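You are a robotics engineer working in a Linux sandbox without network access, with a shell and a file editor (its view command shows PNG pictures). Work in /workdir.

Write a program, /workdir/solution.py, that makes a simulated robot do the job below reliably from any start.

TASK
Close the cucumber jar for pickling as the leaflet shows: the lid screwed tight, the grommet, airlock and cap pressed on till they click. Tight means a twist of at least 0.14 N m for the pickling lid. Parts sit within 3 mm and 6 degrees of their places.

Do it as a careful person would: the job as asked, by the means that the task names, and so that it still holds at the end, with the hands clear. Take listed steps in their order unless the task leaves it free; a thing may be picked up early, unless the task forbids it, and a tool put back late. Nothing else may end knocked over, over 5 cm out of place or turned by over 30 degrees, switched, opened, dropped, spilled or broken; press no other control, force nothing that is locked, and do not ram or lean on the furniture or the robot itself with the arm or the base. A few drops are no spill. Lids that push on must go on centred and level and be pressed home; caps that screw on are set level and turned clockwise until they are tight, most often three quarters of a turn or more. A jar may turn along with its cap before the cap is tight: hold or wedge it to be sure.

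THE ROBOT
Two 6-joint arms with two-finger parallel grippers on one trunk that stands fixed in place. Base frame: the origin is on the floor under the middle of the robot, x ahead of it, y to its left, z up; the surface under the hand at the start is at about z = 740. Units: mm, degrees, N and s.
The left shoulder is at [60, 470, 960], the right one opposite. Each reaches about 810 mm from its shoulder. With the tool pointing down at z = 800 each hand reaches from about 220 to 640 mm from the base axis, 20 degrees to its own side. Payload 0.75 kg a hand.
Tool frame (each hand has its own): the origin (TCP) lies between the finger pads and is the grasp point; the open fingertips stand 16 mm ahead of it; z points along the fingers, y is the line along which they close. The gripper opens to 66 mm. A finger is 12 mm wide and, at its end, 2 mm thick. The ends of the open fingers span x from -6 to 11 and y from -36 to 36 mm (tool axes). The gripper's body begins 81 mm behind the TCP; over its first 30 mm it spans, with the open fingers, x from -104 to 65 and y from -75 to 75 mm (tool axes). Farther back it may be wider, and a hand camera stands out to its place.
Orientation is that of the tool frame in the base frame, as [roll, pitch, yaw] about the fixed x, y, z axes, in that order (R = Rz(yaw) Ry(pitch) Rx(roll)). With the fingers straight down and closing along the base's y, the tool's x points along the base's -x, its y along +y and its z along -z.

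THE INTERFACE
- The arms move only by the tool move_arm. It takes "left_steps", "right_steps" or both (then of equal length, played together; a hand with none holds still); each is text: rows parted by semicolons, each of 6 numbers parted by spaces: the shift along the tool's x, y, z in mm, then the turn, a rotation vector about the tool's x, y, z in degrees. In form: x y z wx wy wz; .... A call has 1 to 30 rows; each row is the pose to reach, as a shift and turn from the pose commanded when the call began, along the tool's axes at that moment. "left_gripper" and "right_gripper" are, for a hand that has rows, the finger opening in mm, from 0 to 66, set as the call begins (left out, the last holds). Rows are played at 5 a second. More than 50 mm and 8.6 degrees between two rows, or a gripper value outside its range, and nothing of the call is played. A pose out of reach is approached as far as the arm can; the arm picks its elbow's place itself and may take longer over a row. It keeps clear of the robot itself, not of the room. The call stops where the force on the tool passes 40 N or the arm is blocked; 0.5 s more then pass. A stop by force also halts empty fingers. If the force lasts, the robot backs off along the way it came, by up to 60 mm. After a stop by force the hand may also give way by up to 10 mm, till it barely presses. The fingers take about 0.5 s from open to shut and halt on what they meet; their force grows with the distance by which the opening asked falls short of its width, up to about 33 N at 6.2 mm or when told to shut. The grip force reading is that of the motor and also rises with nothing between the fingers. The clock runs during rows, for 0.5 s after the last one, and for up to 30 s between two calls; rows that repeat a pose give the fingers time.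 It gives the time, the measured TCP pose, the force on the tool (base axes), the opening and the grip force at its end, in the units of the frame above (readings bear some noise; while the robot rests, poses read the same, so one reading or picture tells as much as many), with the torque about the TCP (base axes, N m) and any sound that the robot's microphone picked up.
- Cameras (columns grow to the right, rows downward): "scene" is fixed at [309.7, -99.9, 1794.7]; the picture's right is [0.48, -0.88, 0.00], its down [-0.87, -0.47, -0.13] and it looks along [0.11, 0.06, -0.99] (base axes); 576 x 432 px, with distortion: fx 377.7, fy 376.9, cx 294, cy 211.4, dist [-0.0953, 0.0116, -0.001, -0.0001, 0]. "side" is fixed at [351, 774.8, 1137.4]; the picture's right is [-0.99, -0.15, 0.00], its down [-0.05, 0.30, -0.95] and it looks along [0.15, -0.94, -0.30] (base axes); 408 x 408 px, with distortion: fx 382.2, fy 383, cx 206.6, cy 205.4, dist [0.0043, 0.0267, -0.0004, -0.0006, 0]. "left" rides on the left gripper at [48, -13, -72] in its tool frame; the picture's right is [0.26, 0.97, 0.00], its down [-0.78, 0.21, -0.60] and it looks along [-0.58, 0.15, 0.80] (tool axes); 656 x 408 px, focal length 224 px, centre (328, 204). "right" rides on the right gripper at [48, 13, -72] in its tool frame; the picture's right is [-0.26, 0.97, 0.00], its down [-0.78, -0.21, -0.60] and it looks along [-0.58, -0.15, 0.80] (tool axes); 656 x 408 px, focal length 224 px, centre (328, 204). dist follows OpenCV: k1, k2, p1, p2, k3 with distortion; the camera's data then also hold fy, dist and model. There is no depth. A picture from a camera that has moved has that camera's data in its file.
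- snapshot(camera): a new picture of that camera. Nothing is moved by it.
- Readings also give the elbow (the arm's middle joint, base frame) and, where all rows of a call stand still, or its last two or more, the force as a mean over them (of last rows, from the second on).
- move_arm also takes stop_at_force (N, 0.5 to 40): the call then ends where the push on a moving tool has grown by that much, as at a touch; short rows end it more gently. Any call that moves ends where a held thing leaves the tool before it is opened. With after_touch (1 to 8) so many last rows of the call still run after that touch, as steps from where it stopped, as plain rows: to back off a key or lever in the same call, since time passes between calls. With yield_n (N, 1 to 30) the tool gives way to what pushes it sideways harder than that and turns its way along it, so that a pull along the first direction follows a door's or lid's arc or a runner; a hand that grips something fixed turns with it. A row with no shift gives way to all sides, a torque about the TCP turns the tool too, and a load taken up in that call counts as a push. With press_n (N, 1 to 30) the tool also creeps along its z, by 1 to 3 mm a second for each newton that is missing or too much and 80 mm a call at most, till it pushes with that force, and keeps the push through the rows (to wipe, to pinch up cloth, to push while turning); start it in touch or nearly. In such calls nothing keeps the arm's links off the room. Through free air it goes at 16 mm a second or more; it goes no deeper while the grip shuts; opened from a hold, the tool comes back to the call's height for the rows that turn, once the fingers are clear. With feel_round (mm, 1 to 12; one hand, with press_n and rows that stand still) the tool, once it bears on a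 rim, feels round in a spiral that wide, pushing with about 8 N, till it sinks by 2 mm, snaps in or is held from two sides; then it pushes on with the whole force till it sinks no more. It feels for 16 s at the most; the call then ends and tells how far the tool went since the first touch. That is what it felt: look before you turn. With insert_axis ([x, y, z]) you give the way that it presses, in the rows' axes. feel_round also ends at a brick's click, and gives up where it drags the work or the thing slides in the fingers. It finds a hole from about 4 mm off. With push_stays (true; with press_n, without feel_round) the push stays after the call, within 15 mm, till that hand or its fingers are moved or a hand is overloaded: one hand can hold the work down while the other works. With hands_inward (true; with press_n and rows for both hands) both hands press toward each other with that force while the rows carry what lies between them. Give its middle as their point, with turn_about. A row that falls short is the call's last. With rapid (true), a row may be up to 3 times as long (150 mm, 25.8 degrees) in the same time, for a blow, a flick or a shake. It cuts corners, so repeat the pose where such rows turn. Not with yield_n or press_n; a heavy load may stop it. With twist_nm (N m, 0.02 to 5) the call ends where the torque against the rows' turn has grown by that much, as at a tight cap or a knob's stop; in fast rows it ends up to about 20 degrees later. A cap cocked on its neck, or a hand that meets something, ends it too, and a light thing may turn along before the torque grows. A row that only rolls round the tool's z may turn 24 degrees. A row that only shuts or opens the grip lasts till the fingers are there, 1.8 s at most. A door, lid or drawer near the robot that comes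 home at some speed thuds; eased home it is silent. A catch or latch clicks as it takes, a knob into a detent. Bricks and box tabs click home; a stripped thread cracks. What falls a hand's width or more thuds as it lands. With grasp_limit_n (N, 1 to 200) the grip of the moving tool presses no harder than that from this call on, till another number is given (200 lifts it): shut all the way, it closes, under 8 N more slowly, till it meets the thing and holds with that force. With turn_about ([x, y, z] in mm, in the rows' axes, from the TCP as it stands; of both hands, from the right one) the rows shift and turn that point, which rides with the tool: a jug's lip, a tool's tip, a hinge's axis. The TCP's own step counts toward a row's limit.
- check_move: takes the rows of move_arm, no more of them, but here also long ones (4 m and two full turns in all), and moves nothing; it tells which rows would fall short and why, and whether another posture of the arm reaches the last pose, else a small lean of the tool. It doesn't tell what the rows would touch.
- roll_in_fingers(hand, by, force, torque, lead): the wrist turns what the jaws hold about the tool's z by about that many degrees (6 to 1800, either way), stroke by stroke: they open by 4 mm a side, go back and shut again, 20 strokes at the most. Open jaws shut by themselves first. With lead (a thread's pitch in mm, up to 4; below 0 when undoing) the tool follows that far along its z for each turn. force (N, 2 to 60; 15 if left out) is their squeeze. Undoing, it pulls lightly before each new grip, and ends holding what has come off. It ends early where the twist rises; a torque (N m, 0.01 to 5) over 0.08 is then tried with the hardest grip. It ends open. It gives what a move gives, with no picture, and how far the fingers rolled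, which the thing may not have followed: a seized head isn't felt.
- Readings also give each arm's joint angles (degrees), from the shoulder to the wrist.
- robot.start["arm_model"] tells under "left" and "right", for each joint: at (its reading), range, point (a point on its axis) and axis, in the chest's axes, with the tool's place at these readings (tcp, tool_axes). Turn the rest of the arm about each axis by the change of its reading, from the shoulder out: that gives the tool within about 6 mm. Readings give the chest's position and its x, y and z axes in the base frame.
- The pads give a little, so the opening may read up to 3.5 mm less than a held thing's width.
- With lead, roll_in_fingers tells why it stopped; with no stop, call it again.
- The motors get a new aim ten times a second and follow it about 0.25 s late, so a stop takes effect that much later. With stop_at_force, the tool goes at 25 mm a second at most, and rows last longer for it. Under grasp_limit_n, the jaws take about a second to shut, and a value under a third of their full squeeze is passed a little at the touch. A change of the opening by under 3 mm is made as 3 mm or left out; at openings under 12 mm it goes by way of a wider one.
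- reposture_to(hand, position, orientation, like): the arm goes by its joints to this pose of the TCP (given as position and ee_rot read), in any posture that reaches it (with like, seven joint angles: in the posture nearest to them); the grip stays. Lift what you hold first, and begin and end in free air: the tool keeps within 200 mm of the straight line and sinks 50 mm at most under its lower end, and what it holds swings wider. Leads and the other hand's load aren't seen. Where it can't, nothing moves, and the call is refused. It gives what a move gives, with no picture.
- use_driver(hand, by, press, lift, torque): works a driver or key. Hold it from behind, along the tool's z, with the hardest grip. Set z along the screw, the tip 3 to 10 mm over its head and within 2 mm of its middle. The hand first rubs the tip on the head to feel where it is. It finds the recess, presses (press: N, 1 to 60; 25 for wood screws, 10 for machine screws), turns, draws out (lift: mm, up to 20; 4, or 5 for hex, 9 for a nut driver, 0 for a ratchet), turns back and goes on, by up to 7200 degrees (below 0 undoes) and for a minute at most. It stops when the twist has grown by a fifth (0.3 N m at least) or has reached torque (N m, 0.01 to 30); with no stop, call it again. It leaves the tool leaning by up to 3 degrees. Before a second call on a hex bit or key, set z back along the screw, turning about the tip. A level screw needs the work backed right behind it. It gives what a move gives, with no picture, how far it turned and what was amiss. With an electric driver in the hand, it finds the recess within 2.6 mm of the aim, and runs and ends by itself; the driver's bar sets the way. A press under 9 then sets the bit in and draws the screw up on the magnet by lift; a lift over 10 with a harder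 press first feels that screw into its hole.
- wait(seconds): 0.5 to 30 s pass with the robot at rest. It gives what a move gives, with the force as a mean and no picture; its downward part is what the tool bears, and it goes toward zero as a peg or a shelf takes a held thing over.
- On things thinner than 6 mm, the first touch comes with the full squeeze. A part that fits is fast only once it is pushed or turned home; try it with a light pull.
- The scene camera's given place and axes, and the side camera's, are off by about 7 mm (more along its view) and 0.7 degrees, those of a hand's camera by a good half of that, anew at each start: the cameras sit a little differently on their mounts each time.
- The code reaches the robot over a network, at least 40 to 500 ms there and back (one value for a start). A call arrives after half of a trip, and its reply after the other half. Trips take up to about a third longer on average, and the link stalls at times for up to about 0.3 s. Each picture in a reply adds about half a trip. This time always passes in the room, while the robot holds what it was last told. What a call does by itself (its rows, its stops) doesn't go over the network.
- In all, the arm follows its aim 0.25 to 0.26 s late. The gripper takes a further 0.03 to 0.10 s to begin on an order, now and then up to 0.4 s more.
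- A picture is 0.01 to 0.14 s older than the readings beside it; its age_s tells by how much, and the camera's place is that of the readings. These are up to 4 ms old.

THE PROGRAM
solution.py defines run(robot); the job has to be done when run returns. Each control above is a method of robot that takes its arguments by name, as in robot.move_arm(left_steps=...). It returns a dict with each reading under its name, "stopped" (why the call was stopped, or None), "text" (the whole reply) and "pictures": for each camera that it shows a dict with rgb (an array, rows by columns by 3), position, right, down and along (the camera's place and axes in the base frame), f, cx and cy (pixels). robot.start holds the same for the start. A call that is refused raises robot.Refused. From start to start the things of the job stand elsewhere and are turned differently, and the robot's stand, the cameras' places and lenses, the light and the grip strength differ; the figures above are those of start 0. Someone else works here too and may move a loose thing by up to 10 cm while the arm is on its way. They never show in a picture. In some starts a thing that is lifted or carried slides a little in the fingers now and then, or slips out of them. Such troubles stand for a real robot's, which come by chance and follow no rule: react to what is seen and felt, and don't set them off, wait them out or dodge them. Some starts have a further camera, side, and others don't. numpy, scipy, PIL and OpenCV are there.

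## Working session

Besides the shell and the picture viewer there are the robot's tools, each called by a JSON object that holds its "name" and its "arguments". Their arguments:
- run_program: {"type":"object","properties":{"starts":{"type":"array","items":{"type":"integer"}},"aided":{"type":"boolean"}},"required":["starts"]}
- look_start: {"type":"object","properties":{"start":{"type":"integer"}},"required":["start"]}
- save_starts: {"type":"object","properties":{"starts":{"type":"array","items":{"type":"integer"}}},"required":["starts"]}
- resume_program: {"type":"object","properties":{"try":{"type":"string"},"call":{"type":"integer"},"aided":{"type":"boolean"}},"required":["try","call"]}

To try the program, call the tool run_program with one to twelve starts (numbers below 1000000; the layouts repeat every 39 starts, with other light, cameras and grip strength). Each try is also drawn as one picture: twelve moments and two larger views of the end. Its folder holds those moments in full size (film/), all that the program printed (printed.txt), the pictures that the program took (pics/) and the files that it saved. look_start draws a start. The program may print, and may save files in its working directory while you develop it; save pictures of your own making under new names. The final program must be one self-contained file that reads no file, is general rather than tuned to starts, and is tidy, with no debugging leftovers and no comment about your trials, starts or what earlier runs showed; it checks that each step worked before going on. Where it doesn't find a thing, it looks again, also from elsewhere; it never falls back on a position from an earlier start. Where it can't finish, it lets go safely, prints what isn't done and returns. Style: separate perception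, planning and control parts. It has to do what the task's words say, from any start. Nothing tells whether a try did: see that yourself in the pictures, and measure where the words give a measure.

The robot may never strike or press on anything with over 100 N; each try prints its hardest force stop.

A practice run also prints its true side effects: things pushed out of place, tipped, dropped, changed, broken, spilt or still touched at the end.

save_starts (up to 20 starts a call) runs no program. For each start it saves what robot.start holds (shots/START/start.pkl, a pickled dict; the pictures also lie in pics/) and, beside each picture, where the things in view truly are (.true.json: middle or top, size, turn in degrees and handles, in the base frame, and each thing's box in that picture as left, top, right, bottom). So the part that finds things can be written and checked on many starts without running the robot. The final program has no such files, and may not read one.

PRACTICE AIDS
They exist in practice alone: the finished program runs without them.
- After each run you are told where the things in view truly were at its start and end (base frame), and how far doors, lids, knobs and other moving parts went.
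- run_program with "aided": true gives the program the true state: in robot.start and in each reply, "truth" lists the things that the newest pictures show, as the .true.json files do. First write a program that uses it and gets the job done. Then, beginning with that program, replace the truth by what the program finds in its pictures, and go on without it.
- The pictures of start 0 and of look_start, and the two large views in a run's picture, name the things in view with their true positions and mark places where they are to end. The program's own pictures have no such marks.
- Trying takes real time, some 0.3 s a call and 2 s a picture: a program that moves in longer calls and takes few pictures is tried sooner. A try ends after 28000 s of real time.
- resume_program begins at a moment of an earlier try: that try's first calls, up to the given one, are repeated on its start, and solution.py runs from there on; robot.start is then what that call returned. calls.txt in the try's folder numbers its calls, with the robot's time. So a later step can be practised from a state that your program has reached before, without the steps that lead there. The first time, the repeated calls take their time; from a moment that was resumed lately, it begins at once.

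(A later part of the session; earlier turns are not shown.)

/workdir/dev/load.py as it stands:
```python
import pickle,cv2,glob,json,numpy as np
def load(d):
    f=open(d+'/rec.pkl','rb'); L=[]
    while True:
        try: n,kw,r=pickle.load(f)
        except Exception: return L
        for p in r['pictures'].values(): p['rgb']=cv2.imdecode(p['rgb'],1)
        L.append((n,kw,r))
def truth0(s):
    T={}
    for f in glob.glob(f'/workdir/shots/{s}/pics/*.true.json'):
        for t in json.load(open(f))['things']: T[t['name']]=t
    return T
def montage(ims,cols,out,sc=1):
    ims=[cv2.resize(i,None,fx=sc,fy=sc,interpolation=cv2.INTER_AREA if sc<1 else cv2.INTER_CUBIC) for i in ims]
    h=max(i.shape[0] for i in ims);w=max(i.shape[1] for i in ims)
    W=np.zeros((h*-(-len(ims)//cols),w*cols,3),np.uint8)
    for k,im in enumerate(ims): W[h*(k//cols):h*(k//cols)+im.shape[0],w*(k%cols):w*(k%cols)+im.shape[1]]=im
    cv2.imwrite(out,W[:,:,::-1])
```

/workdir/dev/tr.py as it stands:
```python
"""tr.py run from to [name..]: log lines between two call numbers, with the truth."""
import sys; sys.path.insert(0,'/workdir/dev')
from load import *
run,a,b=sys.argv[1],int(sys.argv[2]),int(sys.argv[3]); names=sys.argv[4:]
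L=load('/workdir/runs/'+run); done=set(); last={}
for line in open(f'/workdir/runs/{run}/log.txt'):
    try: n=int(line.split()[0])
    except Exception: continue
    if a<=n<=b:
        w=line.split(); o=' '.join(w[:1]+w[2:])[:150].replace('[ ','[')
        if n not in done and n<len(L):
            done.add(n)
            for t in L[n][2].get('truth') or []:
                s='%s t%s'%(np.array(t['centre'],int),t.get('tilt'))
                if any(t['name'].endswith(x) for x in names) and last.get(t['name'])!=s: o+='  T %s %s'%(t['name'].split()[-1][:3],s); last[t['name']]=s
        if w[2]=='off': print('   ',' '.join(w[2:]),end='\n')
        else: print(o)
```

```bash
cd /workdir; python3 dev/tr.py 027_start25 283 370 float airlock grommet | cut -c1-230
```

```text
283 mv l 19 p [450.5 17.6 1048.7] F [0.4 -0.9 -0.5] tz 0.04 g 32.5 33.0  T flo [ 484 -139  761] t0  T gro [514  60 928] t0  T air [ 438   15 1027] t15
284 fit p284 airlock 0.97/0.85/1.00 d [-0.7 0.2 -0.2] 1.0 deg foot [436.8 14.8 982. ]  T air [ 439   15 1027] t15
284 fit p284 lid 0.92/0.62/1.00 d [-3. 1.6 -1.2] 0.0 deg foot [520.8 50.9 892.3]
285 mv l 4 p [515.4 61.2 1015.6] F [4.1 -5. 0.1] tz 0.04 g 32.5 32.6  T air [513  60 998] t1
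286 mv l 2 p [513.2 60.4 1005.2] F [3.4 -3. 0.7] tz 0.03 g 32.5 32.9  T air [512  60 988] t1
287 fit p287 airlock 0.95/0.85/1.00 d [-0.6 0.5 -0.4] 1.2 deg foot [518.3 51.4 940.7]  T air [511  60 987] t1
287 SLID [0.8 -0.1 -0.3] 1.2 deg
287 fit p287 lid 0.93/0.31/0.96 d [-0.5 0.7 -0.3] 0.0 deg foot [520.3 51.6 892.1]
288 mv l 2 p [514.7 60.9 1004.7] F [2.9 -2.3 0.9] tz -0.03 g 32.5 32.6  T air [514  60 987] t0
    off [ 2.5 1.2 24.8]
289 mv l 2 p [513.3 60.5 1003.5] F [1.1 -2. -0.4] tz 0.03 g 32.5 33.1  T air [512  59 986] t1
    off [-0. 0.2 23.5]
290 mv l 2 p [514.7 61.1 1001.7] F [3.2 -3.4 0.8] tz 0.02 g 32.5 33.3  T air [514  60 985] t0
    off [ 2.6 1. 21.8]
291 mv l 2 p [514.2 60.8 1001.6] F [2.6 -2.5 -0.1] tz -0.02 g 32.5 32.5  T air [513  60 985] t0
    off [ 1.8 0.5 21.6]
292 mv l 2 p [512.6 61.5 998.8] F [1.5 -2.3 -0.4] tz -0.01 g 32.5 33.0  T air [511  61 982] t1
    off [-0.5 1.3 18.8]
293 mv l 2 p [513.5 62.3 999.3] F [1.2 -1.4 -0.1] tz -0.02 g 32.5 32.9  T air [512  61 982] t0
    off [ 1. 2.5 19.4]
294 mv l 2 p [513.4 62.1 999.4] F [0. 0.6 -0.9] tz 0.01 g 32.5 33.1
    off [ 0.8 2.2 19.5]
295 mv l 2 p [514.3 59.9 1001.1] F [2.5 -2.7 0.7] tz 0.01 g 32.5 33.1  T air [513  59 984] t1
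    off [ 2. -1.4 21.1]
296 mv l 2 p [512.8 60.8 996. ] F [2.7 -3.7 -0.7] tz 0.01 g 32.5 32.8  T air [512  60 979] t1
    off [ 0.6 -0. 16. ]
297 mv l 2 p [512.7 60.8 995. ] F [1.8 -3.8 1.5] tz -0.01 g 32.5 33.2  T air [512  60 978] t1
    off [ 0.8 -0.2 15. ]
298 mv l 2 p [512.7 61.4 992.3] F [3.1 -3.4 1.7] tz 0.02 g 32.5 32.9  T air [513  61 975] t1
    off [ 1.1 0.2 12.3]
299 mv l 2 p [512.1 61.6 987.3] F [3.7 -5.3 1.2] tz 0.01 g 32.5 32.9  T air [512  61 971] t2
    off [ 0.9 -0.4 7.3]
300 mv l 2 p [511.4 61.5 984.5] F [7.1 -4.9 1.8] tz 0.03 g 32.5 32.8  T air [512  61 968] t2
    off [ 0.6 -0.7 4.5]
301 mv l 2 p [511.2 61.7 982.8] F [6.3 -5. 1.5] tz 0.04 g 32.5 33.0  T air [512  61 966] t2
    off [ 0.6 -0.7 2.8]
302 mv l 2 p [510.9 62.2 980.7] F [5.9 -5.5 2.9] tz 0.0 g 32.5 33.0  T gro [513  60 928] t0  T air [512  62 964] t3
    off [ 0.3 -0.3 0.7]
303 mv l 2 p [510.4 62.2 980.7] F [4.7 -5. 3.9] tz -0.01 g 32.5 33.0
    off [ 0.5 -0.3 0.7]
304 mv l 2 p [509.5 62.4 981. ] F [6. -4.6 4.5] tz -0.01 g 32.5 33.1  T gro [513  61 928] t0  T air [511  62 964] t4
    off [-0.3 -0.6 1. ]
305 mv l 2 p [509.5 62.3 980.8] F [5.6 -5.3 5.8] tz 0.04 g 32.5 33.3  T gro [513  60 928] t0
    off [ 0. -1. 0.8]
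306 mv l 3 p [509.7 61.9 980.9] F [2.4 -3. 0.4] tz -0.03 g 32.5 33.3
307 fit p307 airlock 0.86/0.85/1.00 d [-0.4 -0. -0.3] 0.4 deg foot [520.7 51.9 917.8]  T air [511  62 965] t4
307 fit p307 airlock 0.85/0.86/1.00 d [-0.6 0.2 -0.3] 0.7 deg foot [520.5 52. 917.7]
307 fit p307 airlock 0.85/0.85/1.00 d [-0.5 0. -0.3] 0.6 deg foot [520.6 51.9 917.7]
307 LOWERED True
308 mv l 4 p [509.6 62. 980.5] F [2.1 -2. 9.9] tz 0.0 g 32.5 33.1  T air [511  62 964] t4
309 mv l 4 p [509.5 62.4 980.1] F [2.3 -3.5 11.7] tz 0.02 g 32.5 33.1  T air [511  62 963] t4
310 mv l 4 p [509.8 62.2 979.9] F [1.8 -1.2 16.7] tz -0.01 g 32.5 33.0  T air [512  62 963] t4
311 mv l 4 p [510. 62.5 980. ] F [1.6 -1.9 16.7] tz 0.04 g 32.5 32.9
312 mv l 4 p [510.2 62.7 979.8] F [2.8 -2.7 19. ] tz 0.01 g 32.5 32.8
313 mv l 4 p [510.2 62.8 979.9] F [4.6 -2.8 25. ] tz -0.04 g 32.5 32.9 {'heard': 'snap'}
314 mv l 3 p [509.8 61.9 978.9] F [3. -2.8 -0.6] tz 0.0 g 32.5 33.3
314 LEAVE
315 mv l 2 p [509.8 62.1 979. ] F [2.4 -2.3 -0.2] tz 0.0 g 49.4 0.1  T air [513  60 962] t0
316 mv l 4 p [512.9 60.1 1030.3] F [-0.5 -0.6 -2. ] tz 0.03 g 49.4 0.0
316 INSPECT
317 mv l 4 p [518.2 40.5 1078.5] F [-0.7 -0.4 0.2] tz -0.06 g 49.4 0.1
318 fit p318 airlock 0.91/0.42/0.77 d [0.1 0.1 0.5] 0.5 deg foot [520.5 51.6 917.5]
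318 CHECKPOINT float call 318
318 PICK float right tilt 48 head 305 cost 4.9 [489.2 -147.1 760.8]
319 mv l 16 p [298.5 537. 1106. ] F [2.9 0.4 1.9] tz 0.08 g 49.4 0.1
320 mv r 15 p [501.3 -135.7 874.4] F [-5.2 -5. 0.1] tz 0.03 g 31.5 0.1
321 fit p321 float 1.00/0.49/0.75 d [-0. 0.9 0.1] 0.0 deg foot [489.2 -146.2 740.1]
321 fit p321 float 1.00/0.47/0.75 d [-0. 0.3 0.4] 0.0 deg foot [489.3 -147.1 740.4]
322 mv r 4 p [479.9 -134. 843.3] F [1.5 0.1 1.9] tz 0.04 g 31.5 0.2
323 mv r 3 p [478.8 -137. 791.8] F [-2.1 -2.5 2.1] tz -0.03 g 31.5 0.1
324 fit p324 float 0.86/1.00/0.89 d [0.1 -0. 0.2] 0.0 deg foot [489.4 -147.1 740.6]
325 mv r 2 p [477. -135.3 782.6] F [-4.1 -5.7 0.9] tz 0.01 g 31.5 0.1
    off [-0.3 -0.9 -1.9]
326 mv r 2 p [477.7 -134.3 785. ] F [-3.7 -5.5 2.7] tz 0.07 g 31.5 0.1
    off [0.4 0. 0.5]
327 mv r 4 p [478.5 -133. 784.8] F [-0.1 -0.4 1.8] tz 0.02 g 22.1 9.2  T flo [ 486 -138  761] t0
327 HELD [-0.4 -0. 0.8] [-0.73 0. -0.68]
328 mv r 4 p [478. -136. 834.5] F [1.6 2. -1.7] tz -0.01 g 22.1 9.3  T flo [ 485 -141  811] t1
329 fit p329 float 0.96/0.78/0.86 d [-0.1 -0.1 0.1] 0.4 deg foot [491. -149.6 791.7]  T flo [ 486 -141  812] t1
329 INSERT
330 mv r 19 p [430.6 23.6 1111.3] F [0.4 2.2 1.7] tz -0.04 g 22.1 9.2  T flo [ 433   28 1080] t13
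331 fit p331 float 0.98/0.78/0.92 d [-0. 0. 0.2] 0.2 deg foot [439.4 17.1 1060. ]  T flo [ 433   29 1079] t13
332 mv r 4 p [507.4 49.6 1083.6] F [1.9 2.7 2.1] tz -0.06 g 22.1 9.5  T flo [ 512   60 1053] t1
333 mv r 2 p [508.1 50.6 1058.2] F [6.1 7.5 1.3] tz -0.02 g 22.1 9.4  T flo [ 512   61 1028] t2
334 fit p334 float 1.00/0.78/0.92 d [0.1 0.2 0. ] 0.2 deg foot [521.6 51.7 1007.5]
334 fit p334 airlock 0.94/0.58/0.99 d [-0. 0.1 0.1] 0.0 deg foot [522.8 51.4 917.1]
335 mv r 2 p [508.9 50.9 1060.3] F [1.5 2.6 -0.6] tz 0.02 g 22.1 9.3  T flo [ 513   61 1030] t1
    off [-0.9 1.1 28.7]
336 mv r 2 p [510.1 49.7 1060.6] F [4.6 3.8 -0.8] tz 0.02 g 22.1 9.2  T flo [ 515   60 1030] t1
    off [ 0.4 -0.2 29. ]
337 mv r 2 p [509.7 49.4 1058. ] F [5.1 6. 1.5] tz -0.02 g 22.1 9.8  T flo [ 514   60 1027] t1
    off [-0.1 -0.4 26.4]
338 mv r 2 p [509.6 50. 1057.3] F [5.2 7.4 2.1] tz -0.05 g 22.1 10.0  T flo [ 514   61 1027] t1
    off [-0.2 0.3 25.7]
339 mv r 2 p [509.5 50.2 1052.2] F [6.6 7. 2.1] tz -0.07 g 22.1 9.3  T flo [ 514   61 1021] t1
    off [-0.5 0.5 20.6]
340 mv r 3 p [509.6 49.9 1041.5] F [6.2 6.7 2. ] tz 0.0 g 22.1 9.4  T flo [ 514   60 1011] t2
    off [-0.6 -0.1 9.8]
341 mv r 2 p [509.6 49.8 1034.9] F [6.4 8. 1.5] tz -0.04 g 22.1 9.4  T flo [ 514   60 1004] t2
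    off [-0.6 -0.3 3.2]
342 mv r 2 p [509.9 50.2 1035.6] F [4.1 4.9 0.5] tz -0.07 g 22.1 9.2  T flo [ 514   61 1005] t1
    off [-0.2 0.2 3.9]
343 mv r 2 p [510.2 50.5 1034.3] F [5.1 5.3 2. ] tz 0.01 g 22.1 9.2  T flo [ 514   61 1004] t1
    off [0.2 0.6 2.6]
344 mv r 2 p [510.2 50.6 1030.9] F [6.2 6.1 1.2] tz -0.03 g 22.1 9.4  T flo [ 514   61 1000] t1
    off [ 0.1 0.7 -0.8]
345 fit p345 float 0.95/0.78/0.61 d [0. 0.1 0.1] 0.0 deg foot [523.4 51.9 980.3]
345 LOWERED True
345 LEAVE
345 CENTRE
346 mv r 2 p [509.8 49.8 1027.8] F [6.2 7.2 2. ] tz -0.01 g 22.1 9.2  T flo [514  60 997] t2
    off [-0.4 -0.3 -3.9]
347 mv r 2 p [509.8 49.4 1028.3] F [4.9 6.4 -0. ] tz 0.02 g 24.7 0.0  T flo [513  60 971] t0
348 mv r 3 p [507.7 49.5 1090.4] F [-5.4 -5.9 -2. ] tz 0.02 g 25.0 0.1 {'heard': 'pop'}  T flo [ 513   61 1034] t4  T gro [515  64 990] t4  T air [ 514   62 1025] t4
348 INSPECT
349 mv r 3 p [500.7 39.9 1081.2] F [6.6 7. 2.6] tz 0.03 g 25.2 0.1  T flo [ 505   52 1025] t3  T gro [507  54 981] t3  T air [ 506   52 1016] t3
350 fit p350 float 0.38/0.69/0.00 d [3.7 -0.8 6.5] 1.9 deg foot [526.4 50.6 956.5] BAD
350 TROUBLE the float does not show in its place
350 BACK_OFF
351 mv r 3 p [501.2 40.5 1074.9] F [6. 5.8 2.1] tz 0.02 g 25.2 0.0  T flo [ 506   53 1018] t4  T gro [508  55 975] t4  T air [ 507   53 1009] t4
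352 mv r 3 p [472.6 8.1 1115.6] F [5.1 5.2 2.4] tz -0.04 g 25.2 0.1  T flo [ 478   21 1059] t4  T gro [ 480   23 1016] t4  T air [ 479   21 1050] t4
352 FIND_JAR
353 mv r 4 p [462.9 6.9 1086.7] F [-4.5 -6.2 -4.2] tz 0.02 g 25.5 0.0  T flo [ 462   10 1030] t8  T gro [458   6 986] t8  T air [ 461    9 1021] t8
354 fit p354 lid 0.83/0.54/0.51 d [-0.9 -0.2 0.1] 0.0 deg foot [521.9 51.2 892.9]
354 FIND_ON_JAR
355 mv r 4 p [466.9 26.9 1118.6] F [4.7 6.8 3. ] tz -0.05 g 25.5 0.0  T flo [ 472   40 1062] t4  T gro [ 475   42 1019] t4  T air [ 473   40 1053] t4
356 fit p356 float 0.42/0.71/0.00 d [4.1 -0.9 3.6] 1.0 deg foot [526. 50.3 953.6] BAD  T flo [ 466   56 1027] t18  T gro [477  50 983] t19  T air [ 468   56 1015] t19
356 fit p356 float 0.55/0.72/0.00 d [7.3 -4.9 2.1] 12.2 deg foot [529.2 46.3 952.1] BAD
356 fit p356 float 0.44/0.73/0.00 d [5.1 -0.1 2.7] 1.3 deg foot [527. 51.1 952.7] BAD
356 fit p356 float 0.37/1.00/0.00 d [-0. 0. -3.1] 2.0 deg foot [521.9 51.2 977.9] BAD
356 fit p356 float 0.48/1.00/0.00 d [0.4 -4.1 -0.4] 13.7 deg foot [522.2 47.1 980.6] BAD
356 fit p356 float 0.36/1.00/0.00 d [-0. 0.1 -2.8] 1.5 deg foot [521.9 51.2 978.2] BAD
356 fit p356 float 0.30/1.00/0.00 d [-1.7 3.5 -1.9] 1.0 deg foot [520.2 54.7 1006.1] BAD
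356 fit p356 float 0.29/1.00/0.00 d [-0.1 0.9 -1.2] 3.2 deg foot [521.8 52.1 1006.8] BAD
356 fit p356 float 0.37/1.00/0.00 d [-4.1 3.3 -2.9] 0.3 deg foot [517.8 54.5 1005.1] BAD
356 FIND
356 SWEEP
357 mv r 12 p [262.8 -197.7 1059.6] F [3.3 2.9 0.7] tz 0.04 g 65.5 0.1 {'heard': 'thud, thud, thud'}  T flo [457  92 761] t180  T gro [364 206 757] t90  T air [361 241 757] t90
359 mv r 6 p [426.6 -190.2 1052.7] F [-5.8 -3.5 -2.1] tz -0.07 g 65.5 0.1
361 mv r 6 p [440.5 -295.5 1038.2] F [4.1 2.8 1.1] tz 0.01 g 65.5 0.0
363 mv r 12 p [381.2 -399.2 1050. ] F [2.4 0.7 2.8] tz -0.02 g 65.5 0.0
365 mv r 12 p [299.4 -538.1 1107.6] F [-1.4 0.2 -2.6] tz 0.04 g 65.5 0.1
366 mv l 15 p [454.5 108.6 896.2] F [-1.9 3.5 0.4] tz 0.01 g 66.0 0.0
368 mv l 4 p [383.2 132.6 892.1] F [2.9 -3.7 -0.8] tz 0.0 g 66.0 0.1
369 IDENT float 2 ('lean 0 head 0', array([466. , 84. , 762.3]))
369 PICK float left tilt 36 head 350 cost 3.4 [466. 84. 762.3]
370 mv l 7 p [462.3 99.5 877.4] F [-1.3 3.9 1.1] tz -0.01 g 30.9 0.0
```

```bash
cd /workdir; grep -n "CHECKPOINT\|TROUBLE\|PICK\|SLID\|LOWERED" runs/027_start15/log.txt | cut -c1-150 | tail -28; python3 dev/tr.py 027_start15 $(grep "CHECKPOINT airlock" runs/027_start15/log.txt | awk '{print $1}') 400 airlock | cut -c1-210
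```

```text
240:144 195.3 PICK weight left tilt 18 head 275 cost 2.5 [372.5 369.1 756.8]
289:171 232.6 LOWERED True
298:175 237.8 CHECKPOINT lid call 175
299:175 237.8 PICK lid left tilt 18 head 325 cost 1.2 [566.3 124.8 757.8]
349:201 272.7 LOWERED True
413:243 353.5 CHECKPOINT grommet call 243
414:243 353.5 PICK grommet left tilt 18 head 325 cost 1.1 [372.3  78.4 748.4]
434:257 379.2 SLID [-0.7 -0.   1.8] 7.9 deg
436:257 379.2 TROUBLE a pose is out of reach
464:274 412.9 PICK grommet left tilt 18 head 300 cost 1.1 [390.1  99.5 748.4]
491:291 436.4 SLID [-2.2 -0.   2.3] 6.4 deg
503:296 443.4 LOWERED True
506:297 444.8 TROUBLE a pose is out of reach
552:320 477.8 CHECKPOINT airlock call 320
553:320 477.8 PICK airlock right tilt 63 head 355 cost 1.7 [ 567.2 -359.   756.5]
571:330 499.8 TROUBLE the arm did not get there: stopped in row 4 (right hand): the held thing left the tool; the commanded pose is now the measured o
575:332 502.7 TROUBLE the airlock has slipped out of the fingers
591:336 508.2 PICK airlock right tilt 12 head 15 cost 0.8 [393.2 -46.3 959.6]
603:344 521.0 TROUBLE the fingers did not close on the airlock
623:351 530.3 PICK airlock right tilt 12 head 190 cost 0.6 [386.2 -46.2 982.5]
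626:353 533.7 TROUBLE the airlock is not where it was
644:359 541.3 PICK airlock right tilt 18 head 75 cost 1.0 [391.1 -46.9 960.7]
647:361 545.0 TROUBLE the airlock is not where it was
666:367 553.0 PICK airlock right tilt 18 head 100 cost 1.4 [381.1 -46.6 981.4]
669:369 557.6 TROUBLE the airlock is not where it was
687:375 566.0 PICK airlock right tilt 24 head 35 cost 1.2 [386.5 -47.9 981.3]
694:380 573.2 TROUBLE the airlock is not between the fingers
695:380 573.2 TROUBLE the airlock is not in place after 6 attempts
320 fit p320 lid 0.92/0.75/1.00 d [-0.2 -0.3 -0.2] 0.0 deg foot [395.5 -39. 891.3]  T air [ 562 -361  757] t90
320 fit p320 grommet 0.94/1.00/0.99 d [0.1 0.1 -2.3] 0.6 deg foot [395.6 -38.8 919.2]
320 CHECKPOINT airlock call 320
320 PICK airlock right tilt 63 head 355 cost 1.7 [567.2 -359. 756.5]
321 mv r 14 p [570.7 -334.4 826.1] F [-5.7 -2.6 0.3] tz -0.06 g 50.2 0.1
322 fit p322 airlock 0.93/1.00/1.00 d [-0.2 -0.2 -1.3] 0.2 deg foot [557.4 -404.4 755.2]
322 fit p322 airlock 0.72/1.00/0.98 d [1.9 8.6 1. ] 0.1 deg foot [582.7 -286.4 757.5]
322 fit p322 airlock 0.93/1.00/1.00 d [0. -0. -0.1] 0.0 deg foot [557.4 -404.4 755.1]
323 mv r 3 p [570.5 -334.6 771.5] F [-3.6 -1.9 0.6] tz 0.02 g 50.2 0.1
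324 fit p324 airlock 0.95/0.95/1.00 d [-0.1 -0.3 0.2] 0.2 deg foot [557.2 -404.8 755.3]
325 mv r 3 p [570.5 -334.5 764.4] F [0.9 0.1 0.8] tz 0.01 g 50.2 0.1
    off [1.6 0.5 0.9]
326 mv r 2 p [567.4 -335.5 761.4] F [-2.3 -1.2 1. ] tz 0.02 g 50.2 0.2
    off [-1.6 -0.6 -2. ]
327 mv r 2 p [567.7 -335.9 761.8] F [-3.3 -0.4 0.7] tz 0.02 g 50.2 0.0
    off [-1.3 -1. -1.6]
328 mv r 2 p [569.3 -335.1 764.3] F [-5.9 -4.4 1.9] tz 0.05 g 50.2 0.1
    off [ 0.4 -0.2 0.9]
329 mv r 4 p [569.5 -334. 765.1] F [-5.2 -2.8 1.1] tz -0.02 g 32.8 32.9  T air [ 562 -359  757] t89
329 HELD [0.2 0. 1.7] [-0.89 0. -0.45]
330 mv r 4 p [569.1 -334.9 816.3] F [4. 1.4 -0.6] tz 0.05 g 0.0 25.7 {'stopped': 'stopped in row 4 (right hand): the held thing left the tool; the c  T air [ 574 -343  757] t90
330 TROUBLE the arm did not get there: stopped in row 4 (right hand): the held thing left the tool; the commanded pose is now the measured one
330 BACK_OFF
331 mv r 3 p [569. -334.9 816.2] F [3.8 1.7 0. ] tz 0.0 g 0.0 25.9
332 mv r 4 p [568.5 -334.9 871.9] F [-1.3 -0.4 -1.7] tz -0.04 g 0.0 25.1
332 TROUBLE the airlock has slipped out of the fingers
332 FIND_JAR
333 mv r 11 p [387.7 -35.5 1029.5] F [2.7 3.8 -0.2] tz 0.04 g 65.8 0.1
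334 fit p334 lid 0.89/0.82/1.00 d [0. 0.3 0.2] 0.0 deg foot [395.5 -38.7 891.5]
334 FIND_ON_JAR
335 mv r 5 p [389.2 -35.6 1118.7] F [1.6 2.3 0.4] tz 0.0 g 65.8 0.0
336 fit p336 lid 0.87/0.40/1.00 d [0.3 0.4 0.3] 0.0 deg foot [395.8 -38.3 891.8]
336 fit p336 airlock 0.43/0.66/0.29 d [-1.3 -0.3 -0.8] 1.6 deg foot [394.3 -39. 915.2] BAD
336 fit p336 airlock 0.64/0.43/0.43 d [7.6 -8.3 -1.5] 12.4 deg foot [403.1 -47. 914.5]
336 fit p336 airlock 0.54/0.49/0.34 d [-3.5 -0. -3.2] 3.0 deg foot [392. -38.8 912.8] BAD
336 fit p336 airlock 0.43/0.66/0.29 d [-0.9 -0.2 -1.8] 1.8 deg foot [394.6 -38.9 915.2] BAD
336 fit p336 airlock 0.54/0.29/0.38 d [10.1 -3.5 0.8] 14.8 deg foot [405.6 -42.3 917.8] BAD
336 fit p336 airlock 0.47/0.60/0.37 d [-1. -5.4 -1.4] 0.8 deg foot [394.6 -44.1 915.6] BAD
336 fit p336 airlock 0.40/0.81/0.24 d [-1.3 1. -1.5] 3.1 deg foot [394.2 -37.8 934.5] BAD
336 fit p336 airlock 0.54/0.54/0.45 d [-0.7 -7.4 3.3] 13.9 deg foot [394.8 -46.2 939.3] BAD
336 fit p336 airlock 0.43/0.77/0.31 d [-1.3 -0.9 -1.8] 2.8 deg foot [394.3 -39.7 934.2] BAD
336 PICK airlock right tilt 12 head 15 cost 0.8 [393.2 -46.3 959.6]
337 mv r 7 p [389.8 -52.8 1073.6] F [2.9 4.8 2.4] tz 0.03 g 48.8 0.0
338 fit p338 airlock 0.72/0.48/0.37 d [-15. 5.9 -1.2] 0.0 deg foot [388.1 -41. 913.3]
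338 fit p338 airlock 0.70/0.47/0.38 d [-0.4 0.1 -0. ] 0.0 deg foot [387.7 -40.9 913.3]
339 mv r 3 p [373.5 -46.5 1043.6] F [2.3 3.2 0.5] tz 0.06 g 48.8 0.0
340 mv r 3 p [372. -48.7 996.1] F [0.4 0.8 2.2] tz 0.01 g 48.8 0.1
341 fit p341 airlock 0.58/1.00/0.30 d [-4.1 0.4 -0.8] 0.0 deg foot [383.6 -40.5 912.5]
342 mv r 3 p [369.9 -46.6 988.2] F [0.4 0.6 1.3] tz -0.08 g 48.8 0.0
    off [0.6 0.3 1.4]
343 mv r 2 p [369.4 -47.3 986. ] F [1.1 1. 1.2] tz 0.0 g 48.8 0.0
    off [ 0.1 -0.4 -0.8]
344 mv r 4 p [368.8 -47.7 983.5] F [1.1 1.5 1.3] tz -0.02 g 0.0 26.3
344 TROUBLE the fingers did not close on the airlock
344 BACK_OFF
345 mv r 3 p [369. -47.5 982.1] F [2.9 3.9 0.4] tz 0.02 g 0.0 26.3
346 mv r 2 p [368.8 -47.5 981.6] F [0. 0.3 0.3] tz 0.01 g 12.0 0.0
347 mv r 3 p [369.1 -47.6 1037. ] F [-1.7 -2.2 -2.9] tz -0.02 g 12.0 0.0
347 FIND_JAR
348 mv r 7 p [385.5 -34.8 1083.7] F [-1.7 -1.4 -0.4] tz -0.05 g 65.6 0.1
349 fit p349 lid 0.95/0.63/1.00 d [0. -0. 0.2] 0.0 deg foot [395.8 -38.4 892. ]
349 FIND_ON_JAR
350 mv r 4 p [388.3 -34.1 1116.5] F [5.6 6.4 3.4] tz 0.01 g 65.6 0.0
351 fit p351 lid 0.94/0.40/1.00 d [-0.2 -0.3 0.2] 0.0 deg foot [395.7 -38.6 892.2]
351 fit p351 airlock 0.49/0.71/0.32 d [-0.6 -1.6 0. ] 1.1 deg foot [395.3 -40. 916. ] BAD
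351 fit p351 airlock 0.45/0.44/0.37 d [6.4 -0.2 -2.6] 12.3 deg foot [402.2 -38.6 913.4] BAD
351 fit p351 airlock 0.48/0.71/0.31 d [-0.2 -1.8 1. ] 1.4 deg foot [395.6 -40.2 917. ] BAD
351 fit p351 airlock 0.48/0.71/0.31 d [-0.6 -1.6 0.4] 1.3 deg foot [395.2 -40. 917.4] BAD
351 fit p351 airlock 0.48/0.43/0.36 d [5.6 -0.8 -2.7] 12.0 deg foot [401.4 -39.1 914.3] BAD
351 fit p351 airlock 0.46/0.69/0.31 d [1.7 -1.7 -2.2] 3.4 deg foot [397.6 -40.1 914.8] BAD
351 fit p351 airlock 0.50/0.80/0.23 d [-1. -1.5 -2. ] 2.6 deg foot [394.8 -39.9 934. ] BAD
351 fit p351 airlock 0.77/0.62/0.37 d [2.1 3.1 3.2] 20.4 deg foot [397.9 -35.3 939.2]
351 fit p351 airlock 0.52/0.81/0.23 d [-0.4 -1.3 -1.9] 3.1 deg foot [395.5 -39.7 934.1] BAD
351 PICK airlock right tilt 12 head 190 cost 0.6 [386.2 -46.2 982.5]
352 mv r 4 p [377.9 -61. 1085.3] F [2.3 4. 1.6] tz -0.04 g 48.6 0.1
353 fit p353 airlock 0.61/0.51/0.26 d [-6.6 -13.3 -0.8] 2.3 deg foot [391.3 -48.5 938.4] BAD
353 TROUBLE the airlock is not where it was
353 BACK_OFF
354 mv r 3 p [377.3 -61.6 1082.8] F [2. 2.1 0.3] tz 0.01 g 48.6 0.1
355 mv r 3 p [377.2 -61.9 1139.4] F [-3.2 -3.8 -4. ] tz -0.02 g 48.6 0.0
355 FIND_JAR
356 mv r 5 p [385.1 -53.3 1111.9] F [-0.5 -0.5 0.1] tz -0.01 g 65.6 0.0
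357 FIND_ON_JAR
358 mv r 4 p [388.1 -36.4 1116. ] F [5.2 6.2 3.6] tz 0.02 g 65.6 0.0
359 fit p359 lid 0.90/0.42/1.00 d [-0.2 -0. 0.2] 0.0 deg foot [395.3 -38.5 892.3]
359 fit p359 airlock 0.41/0.83/0.31 d [-0.4 -0.7 0.2] 0.4 deg foot [395.2 -39.2 916.2] BAD
359 fit p359 airlock 0.61/0.46/0.30 d [-2.4 -0.4 2.6] 14.2 deg foot [393.1 -38.9 918.6]
359 fit p359 airlock 0.46/0.67/0.35 d [1.1 -5.2 -4.1] 2.7 deg foot [396.7 -43.8 911.9] BAD
359 fit p359 airlock 0.44/0.77/0.29 d [-2.2 -2.4 1.5] 1.6 deg foot [393.3 -41. 918.5] BAD
359 fit p359 airlock 0.70/0.46/0.36 d [3.2 -1.4 -1.3] 12.9 deg foot [398.7 -39.9 915.7]
359 fit p359 airlock 0.47/0.62/0.42 d [-1.9 -6.9 -0.9] 1.7 deg foot [393.7 -45.4 916.1] BAD
359 fit p359 airlock 0.43/0.86/0.33 d [-2.7 -1.5 -3.9] 1.6 deg foot [392.9 -40.1 932.1] BAD
359 fit p359 airlock 0.65/0.43/0.44 d [-1.7 -2.9 -1.5] 14.9 deg foot [393.8 -41.4 934.5]
359 fit p359 airlock 0.46/0.88/0.32 d [-1.1 -0.8 -2. ] 3.2 deg foot [394.5 -39.4 934. ] BAD
359 PICK airlock right tilt 18 head 75 cost 1.0 [391.1 -46.9 960.7]
360 mv r 6 p [381.2 -59.2 1063. ] F [2.2 4.5 0.8] tz -0.01 g 48.6 0.1
361 fit p361 airlock 0.49/0.93/0.35 d [1.8 -8.5 -0.9] 0.0 deg foot [400.5 -48.4 914.8] BAD
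361 TROUBLE the airlock is not where it was
361 BACK_OFF
362 mv r 3 p [380.1 -60.7 1057. ] F [3.5 3.9 2. ] tz -0.07 g 48.6 0.1
363 mv r 3 p [378.5 -62.6 1113.3] F [-4.2 -3.7 -2.7] tz -0.02 g 48.6 0.0
363 FIND_JAR
364 mv r 6 p [385.7 -57.7 1082.5] F [-4.5 -6. -2.9] tz 0.04 g 65.6 0.0
365 fit p365 lid 0.86/0.57/1.00 d [0.5 0.2 0.2] 0.0 deg foot [395.8 -38.4 892.5]
365 FIND_ON_JAR
366 mv r 4 p [389.1 -33.9 1120.7] F [4.3 5.5 3. ] tz 0.03 g 65.6 0.0
367 fit p367 lid 0.87/0.37/1.00 d [-0.5 -0.1 -0.1] 0.0 deg foot [395.3 -38.5 892.5]
367 fit p367 airlock 0.35/0.68/0.31 d [-0.1 -1.2 0.6] 1.1 deg foot [395.7 -39.6 916.6] BAD
367 fit p367 airlock 0.72/0.53/0.34 d [6.8 7.6 2.4] 17.8 deg foot [402.6 -30.8 918.4]
367 fit p367 airlock 0.45/0.55/0.27 d [-1.2 -3.1 -1. ] 1.2 deg foot [394.6 -41.5 915. ] BAD
367 fit p367 airlock 0.36/0.68/0.31 d [-0.2 -0.4 -0.2] 0.7 deg foot [395.6 -38.8 916.8] BAD
367 fit p367 airlock 0.48/0.48/0.29 d [7.3 6.4 1. ] 16.1 deg foot [403.1 -32. 918. ] BAD
367 fit p367 airlock 0.40/0.62/0.32 d [-0. -1.4 -0.1] 1.3 deg foot [395.8 -39.8 916.9] BAD
367 fit p367 airlock 0.42/0.69/0.27 d [-2.4 -3.1 -2.1] 2.1 deg foot [393.4 -41.5 933.9] BAD
367 fit p367 airlock 0.76/0.40/0.42 d [-9.3 1. 0.5] 13.3 deg foot [386.4 -37.4 936.5]
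367 fit p367 airlock 0.44/0.70/0.21 d [-2.4 -1.6 1.1] 2.5 deg foot [393.4 -40. 937.1] BAD
367 PICK airlock right tilt 18 head 100 cost 1.4 [381.1 -46.6 981.4]
368 mv r 9 p [375.4 -56.7 1089.2] F [3.2 3.7 2.9] tz -0.03 g 48.6 0.0
369 fit p369 airlock 0.42/0.53/0.23 d [-4.2 -10.6 -1.4] 0.0 deg foot [382.2 -48. 935.2] BAD
369 TROUBLE the airlock is not where it was
369 BACK_OFF
370 mv r 3 p [375.6 -57.2 1089. ] F [-0.1 0.1 -0.5] tz 0.04 g 48.6 0.1
371 mv r 3 p [374.9 -57.4 1150. ] F [-4.6 -3.4 -4.4] tz 0.05 g 48.6 0.1
371 FIND_JAR
372 mv r 9 p [385.6 -55.9 1105.8] F [-4.1 -5.7 -2.9] tz 0.05 g 65.6 0.2
373 FIND_ON_JAR
374 mv r 4 p [389. -36.1 1118. ] F [3.7 6.8 3.8] tz 0.02 g 65.6 0.0
375 fit p375 lid 0.89/0.39/1.00 d [-0.1 0.1 0.1] 0.0 deg foot [395.6 -38.5 892.4]
375 fit p375 airlock 0.37/0.74/0.32 d [-1. -0.5 0.5] 0.5 deg foot [394.8 -39. 916.5] BAD
375 fit p375 airlock 0.52/0.37/0.40 d [5.4 -0.9 -2.5] 11.8 deg foot [401.2 -39.4 913.5] BAD
375 fit p375 airlock 0.38/0.75/0.33 d [-1.1 -0.8 0.8] 0.8 deg foot [394.6 -39.4 916.8] BAD
375 fit p375 airlock 0.39/0.74/0.33 d [-2.1 -1.9 1. ] 1.5 deg foot [393.7 -40.5 918. ] BAD
375 fit p375 airlock 0.50/0.39/0.40 d [4.5 -1.3 -2.9] 11.0 deg foot [400.3 -39.9 914.1] BAD
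375 fit p375 airlock 0.36/0.77/0.34 d [-0.6 -0.3 0.8] 0.4 deg foot [395.1 -38.8 917.8] BAD
375 fit p375 airlock 0.42/0.76/0.26 d [-3.3 -2.4 -1.3] 1.5 deg foot [392.4 -41. 934.7] BAD
375 fit p375 airlock 0.57/0.56/0.40 d [1.6 -2.9 0.9] 15.9 deg foot [397.4 -41.4 936.9]
375 fit p375 airlock 0.37/0.78/0.26 d [-3.1 -0.8 0.7] 2.1 deg foot [392.7 -39.4 936.7] BAD
375 PICK airlock right tilt 24 head 35 cost 1.2 [386.5 -47.9 981.3]
376 mv r 4 p [380.5 -60.2 1087.3] F [3.9 3.9 2. ] tz -0.01 g 48.6 0.0
377 fit p377 airlock 0.63/0.78/0.47 d [-11.8 -1.6 -0.3] 0.0 deg foot [385.6 -43. 936.6]
377 fit p377 airlock 0.63/0.77/0.47 d [-0.1 -0. -0. ] 0.0 deg foot [385.5 -43. 936.5]
378 mv r 4 p [368.1 -61.4 1056. ] F [2.9 4.5 0.6] tz -0.01 g 48.6 0.0
379 mv r 3 p [368.4 -62.4 1012.1] F [-0.2 -0.1 1.7] tz -0.01 g 48.6 0.0
380 fit p380 airlock 0.54/0.98/0.54 d [1.5 -1.9 0.5] 0.0 deg foot [387. -44.9 937. ] BAD
380 TROUBLE the airlock is not between the fingers
380 TROUBLE the airlock is not in place after 6 attempts
380 BACK_OFF
381 mv r 3 p [368.2 -63.4 1010. ] F [0.3 0.4 -1.3] tz -0.03 g 48.6 0.0
382 mv r 4 p [368. -64.1 1068.8] F [0. 0. -2.4] tz -0.02 g 48.6 0.1
383 mv r 14 p [303.9 -540.1 1111.4] F [2.5 -0.5 1.4] tz -0.04 g 48.6 0.2
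383 END rss 222 cpu 40
```

```bash
cd /workdir; python3 dev/tr.py 027_start15 248 320 grommet | cut -c1-200 | grep -v "^    off" | head -120
```

```text
248 fit p248 grommet 0.88/1.00/1.00 d [0.2 -0.2 -0.4] 0.0 deg foot [372.2 79.1 740.8]  T gro [369  76 748] t0
249 mv l 2 p [365.4 74.3 769.6] F [0.2 0.8 1. ] tz 0.01 g 37.8 0.1
250 mv l 9 p [365. 75. 768.4] F [-0.7 1.4 2. ] tz -0.01 g 22.7 2.9  T gro [369  77 749] t0
250 HELD [-1.3 -0. -0.3] [-0.31 0. -0.95]
251 mv l 4 p [367.4 73.8 821.2] F [0. -0.5 -2.1] tz 0.0 g 22.7 2.6  T gro [371  75 801] t1
252 INSERT
253 mv l 10 p [315.4 -65.2 1048.7] F [-3.6 7.3 -2. ] tz 0.07 g 22.7 2.7  T gro [ 316  -65 1030] t2
254 fit p254 lid 0.85/1.00/1.00 d [-0.4 2.2 -0.3] 0.0 deg foot [395.3 -36.8 891.2]  T gro [ 317  -65 1029] t2
255 mv l 5 p [391.3 -39.5 974. ] F [4.5 -4.9 1.8] tz 0.07 g 22.7 2.6  T gro [393 -40 955] t2
256 mv l 2 p [390.9 -39. 956.8] F [4.7 -6.3 1.2] tz 0.0 g 25.2 4.5  T gro [392 -39 938] t1
257 fit p257 grommet 0.70/0.72/1.00 d [-0.7 0.8 -0.4] 0.7 deg foot [394.5 -36.5 930.2]
257 fit p257 grommet 0.92/0.72/1.00 d [0.5 -0.9 -1.4] 7.4 deg foot [395.7 -38.1 929.1]
257 fit p257 grommet 0.92/0.73/1.00 d [0.6 -1. -1.5] 7.9 deg foot [395.8 -38.3 929. ]
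257 SLID [-0.7 -0. 1.8] 7.9 deg
257 fit p257 lid 0.82/0.51/1.00 d [0.5 0. -0.2] 0.0 deg foot [395.8 -36.8 891. ]
257 TROUBLE a pose is out of reach
257 BACK_OFF
258 mv l 3 p [391.5 -39.8 957.2] F [0.2 -0.5 -0.3] tz 0.0 g 25.4 4.0  T gro [393 -40 938] t2
259 mv l 3 p [392.3 -39.9 1018.3] F [-2.7 7.6 -1.9] tz 0.0 g 25.4 3.9  T gro [394 -40 999] t2
259 FIND_JAR
260 mv l 18 p [304.9 540.5 1110.9] F [2. 0.4 1.6] tz 0.04 g 25.4 3.3  T gro [ 303  538 1090] t16
261 mv r 15 p [408.3 -58. 1025.7] F [-4.9 -5.3 -1.8] tz 0.06 g 65.8 0.0
262 fit p262 lid 0.93/0.86/1.00 d [-0.1 -1.9 0.8] 0.0 deg foot [395.7 -38.7 891.7]  T gro [ 302  538 1090] t16
262 PUT_ASIDE
262 SET_DOWN
263 mv r 15 p [303.8 -540.6 1109.7] F [2.3 -0.3 1.5] tz 0.0 g 65.8 0.1
264 mv l 16 p [386.6 98.3 826.7] F [-2. 3.1 1.2] tz -0.04 g 25.4 3.7  T gro [387 100 807] t7
265 mv l 3 p [388.4 96.3 775.9] F [0.7 -0.6 1.1] tz -0.03 g 25.4 4.2  T gro [389  98 756] t7
266 mv l 2 p [386.3 94.6 771.8] F [-0.2 -1.6 0.8] tz 0.04 g 25.4 3.4  T gro [387  96 752] t7
267 mv l 2 p [385.9 95.8 768.8] F [-0.9 0.9 3.4] tz 0.1 g 25.4 3.1  T gro [387  97 749] t7
268 mv l 2 p [386.2 95.3 767.7] F [-1.5 0.7 5.3] tz 0.06 g 25.4 3.7  T gro [387  97 749] t6
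269 mv l 2 p [386.1 95.4 764.4] F [-1.8 1.6 5.8] tz 0.1 g 25.4 3.7  T gro [387  98 748] t0
270 mv l 2 p [386.3 95.3 763.8] F [-0.9 0.9 5.5] tz 0.08 g 25.4 4.0  T gro [387  98 749] t0
271 mv l 2 p [385.9 95.6 761. ] F [-1. 1.5 5.9] tz 0.01 g 25.4 3.6  T gro [386  98 749] t0
272 mv l 3 p [386.2 95.1 761.1] F [0.2 -0.4 -0.4] tz -0.04 g 25.4 3.3  T gro [387  97 749] t0
273 mv l 2 p [386.1 94.7 761. ] F [0.8 -0.6 -0.6] tz -0.01 g 37.4 0.0  T gro [387  97 748] t0
274 mv l 4 p [386.8 95. 822.5] F [1.1 -0.1 -3.1] tz 0.0 g 37.4 0.1
274 PICK grommet left tilt 18 head 300 cost 1.1 [390.1 99.5 748.4]
275 mv l 4 p [384.3 94.9 820.1] F [2.2 -2.8 -0.8] tz 0.04 g 37.4 0.1
276 fit p276 grommet 0.93/1.00/1.00 d [-0.7 1. 1.1] 0.0 deg foot [389.3 100.6 741.1]
276 fit p276 grommet 0.93/1.00/1.00 d [0. -0.2 0.1] 0.0 deg foot [389.4 100.4 741.2]
277 mv l 3 p [382.4 95.8 777.9] F [-0.7 -0.6 1.3] tz 0.02 g 37.4 0.1
278 fit p278 grommet 0.89/1.00/1.00 d [-0.1 0.3 -0.3] 0.0 deg foot [389.3 100.6 740.9]
279 mv l 3 p [381.4 98.2 765.8] F [-1.9 2.2 0.7] tz -0.01 g 37.4 0.1
280 mv l 2 p [381.5 98.7 765.4] F [-2.1 2.6 1.9] tz -0.01 g 37.4 0.0
281 mv l 2 p [384.1 96.8 766.2] F [-0.2 1.7 1.3] tz -0.06 g 37.4 0.1
282 mv l 2 p [382.7 97.4 765.7] F [-1.3 0.9 -0.2] tz 0.01 g 37.4 0.1
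283 mv l 2 p [382.7 97.5 765.4] F [-2.2 2. 0.7] tz 0.03 g 37.4 0.0
284 mv l 9 p [384.3 96.5 765.8] F [-1.1 1.5 1.9] tz -0.01 g 22.6 3.0  T gro [388  98 749] t0
284 HELD [0.8 -0. -2.8] [-0.32 0. -0.95]
285 mv l 4 p [381.7 96.8 822.5] F [-0.3 -0.5 -1.7] tz -0.01 g 22.6 2.5  T gro [384  97 805] t0
286 INSERT  T gro [384  97 806] t0
287 mv l 10 p [395.5 8.5 1045.4] F [-3.7 6.3 -2.7] tz -0.02 g 22.6 2.8  T gro [ 397   10 1027] t0
288 fit p288 lid 0.94/0.79/1.00 d [0. 1.8 -0.1] 0.0 deg foot [395.7 -36.9 891.7]
289 mv l 4 p [392.8 -40. 983. ] F [-3. 6. -0.6] tz -0.07 g 22.6 3.2  T gro [394 -38 964] t1
290 mv l 3 p [393.8 -40.6 960.9] F [2.5 -4.7 1. ] tz 0.0 g 25.4 4.7  T gro [395 -39 943] t1
291 fit p291 grommet 0.77/0.72/1.00 d [0.1 -0.4 -0. ] 0.3 deg foot [397.5 -36.2 934.4]
291 fit p291 grommet 0.80/0.71/1.00 d [0.5 -0.5 -0.2] 1.0 deg foot [397.9 -36.3 934.2]
291 fit p291 grommet 0.91/0.70/1.00 d [2.5 -1.4 -1.5] 6.4 deg foot [399.8 -37.2 933. ]
291 SLID [-2.2 -0. 2.3] 6.4 deg
291 fit p291 lid 0.62/0.56/1.00 d [0.2 0. -0.8] 0.0 deg foot [395.9 -36.9 890.8]
292 mv l 2 p [389. -40.7 954.1] F [-4.9 8.1 -1.7] tz 0.01 g 25.7 3.9  T gro [390 -38 936] t2
293 mv l 2 p [391. -40.7 954.9] F [-3.3 7.3 -2.2] tz -0.02 g 25.7 3.5  T gro [392 -38 936] t2
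294 mv l 2 p [391.7 -41.2 952.4] F [-3.7 7.4 -0.6] tz -0.05 g 25.7 3.5  T gro [392 -39 934] t3
295 mv l 2 p [392.3 -41.6 950.6] F [-1.1 2.7 1.3] tz 0.0 g 25.7 3.6  T gro [393 -39 932] t3
296 mv l 2 p [391.8 -41.3 947.3] F [-0.3 4.2 0.1] tz -0.04 g 25.7 3.8  T gro [393 -39 929] t1
296 LOWERED True
296 LEAVE
297 mv l 2 p [390.5 -41.5 946.7] F [-0.5 1.2 1. ] tz -0.06 g 37.7 0.1  T gro [393 -39 929] t0
297 TROUBLE a pose is out of reach
297 BACK_OFF
298 mv l 3 p [390.4 -41.5 944.1] F [1.2 -3. 1.3] tz 0.01 g 37.8 0.4
299 mv l 3 p [377.2 -34.7 997.8] F [-2.6 4.2 -1.7] tz 0.03 g 37.7 0.0
299 FIND_JAR
300 mv l 7 p [383. -35.9 1000.5] F [4. -5.4 0.6] tz 0.06 g 65.8 0.0
301 fit p301 lid 0.86/0.64/1.00 d [-0.2 -0.1 0.3] 0.0 deg foot [395.7 -37. 891.1]
301 FIND_ON_JAR
302 mv l 3 p [385. -50. 1048.4] F [-2.9 6.7 -3.6] tz -0.01 g 65.8 0.0
303 fit p303 lid 0.77/0.59/0.69 d [-0.5 0.1 0.7] 0.0 deg foot [395.1 -36.9 891.8]
303 fit p303 grommet 0.92/0.83/1.00 d [-0. -0.1 2.3] 1.1 deg foot [395.6 -37.1 921.3]
303 fit p303 grommet 0.88/0.83/1.00 d [0.4 -0.2 2.3] 3.2 deg foot [396.1 -37.3 921.3]
303 fit p303 grommet 0.94/0.83/1.00 d [0.3 -0.2 2.2] 2.6 deg foot [396. -37.2 921.2]
303 fit p303 grommet 0.91/0.82/1.00 d [-0.1 -0.1 0.9] 0.9 deg foot [395.6 -37.1 921.4]
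303 fit p303 grommet 0.94/0.83/1.00 d [0.2 -0.1 1.1] 2.9 deg foot [395.9 -37.1 921.6]
303 fit p303 grommet 0.95/0.83/1.00 d [0.2 -0.1 1. ] 2.5 deg foot [395.8 -37.2 921.5]
303 fit p303 grommet 0.90/0.82/1.00 d [-0.8 0.5 -3. ] 1.6 deg foot [394.8 -36.6 923.5]
303 fit p303 grommet 0.84/0.81/1.00 d [-0.9 0.7 -2.4] 2.4 deg foot [394.8 -36.3 924.1]
303 fit p303 grommet 0.92/0.83/1.00 d [3.2 -3.1 -2. ] 25.0 deg foot [398.8 -40.2 924.5]
303 INSPECT
304 mv l 3 p [383. -28.3 1041.2] F [4.5 -7.4 2. ] tz 0.06 g 50.8 0.1
305 fit p305 lid 0.95/0.58/1.00 d [0.1 -0. -0.1] 0.0 deg foot [395.2 -36.9 891.7]
305 fit p305 grommet 0.93/1.00/1.00 d [0.3 -0.3 -0.4] 0.5 deg foot [395.5 -37.2 921.1]
305 PRESS_HOME
306 mv l 17 p [303.8 539. 1113.3] F [2.2 0.1 2. ] tz 0.04 g 50.8 0.0
307 mv r 15 p [399.6 -44.4 982.8] F [-1.2 -2.5 -0.8] tz 0.01 g 65.8 0.0
308 fit p308 lid 0.86/0.73/1.00 d [0.5 -1.7 -0.3] 0.0 deg foot [395.7 -38.7 891.4]
309 mv r 2 p [400.8 -43.7 982.7] F [1.5 3.3 2. ] tz 0.02 g 15.2 0.1
310 mv r 3 p [398.7 -43.5 964.4] F [2.6 2.5 1.1] tz 0.01 g 15.2 0.1
311 mv r 2 p [396.8 -43.2 963.5] F [0.6 -0.8 0.6] tz 0.02 g 15.2 0.0
312 mv r 2 p [397.2 -42. 959.9] F [0.9 2.4 2. ] tz -0.06 g 15.2 0.1
313 mv r 2 p [397.7 -42.3 958.1] F [1. 1.1 1.5] tz 0.05 g 15.2 0.0
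314 mv r 2 p [397. -42.6 953.5] F [1.7 1.6 1.2] tz -0.1 g 15.2 0.1
315 mv r 2 p [397.6 -42.3 952.7] F [1.1 1.9 7.2] tz 0.03 g 15.2 0.0  T gro [394 -39 929] t0
316 mv r 4 p [396.9 -42.6 951.8] F [1.9 2. 11.2] tz 0.01 g 15.2 0.1 {'heard': 'snap'}  T gro [393 -39 928] t0
317 mv r 3 p [396.7 -42.5 951.8] F [1.4 0.9 2.8] tz -0.02 g 15.2 0.0
318 mv r 3 p [395.9 -43.3 991.1] F [-2.4 -1.7 -1.8] tz -0.03 g 15.2 0.0
318 INSPECT
319 mv r 2 p [396.2 -42.1 991.3] F [2.8 3.7 1.1] tz -0.06 g 50.2 0.1
320 fit p320 lid 0.92/0.75/1.00 d [-0.2 -0.3 -0.2] 0.0 deg foot [395.5 -39. 891.3]
320 fit p320 grommet 0.94/1.00/0.99 d [0.1 0.1 -2.3] 0.6 deg foot [395.6 -38.8 919.2]
320 CHECKPOINT airlock call 320
320 PICK airlock right tilt 63 head 355 cost 1.7 [567.2 -359. 756.5]
```

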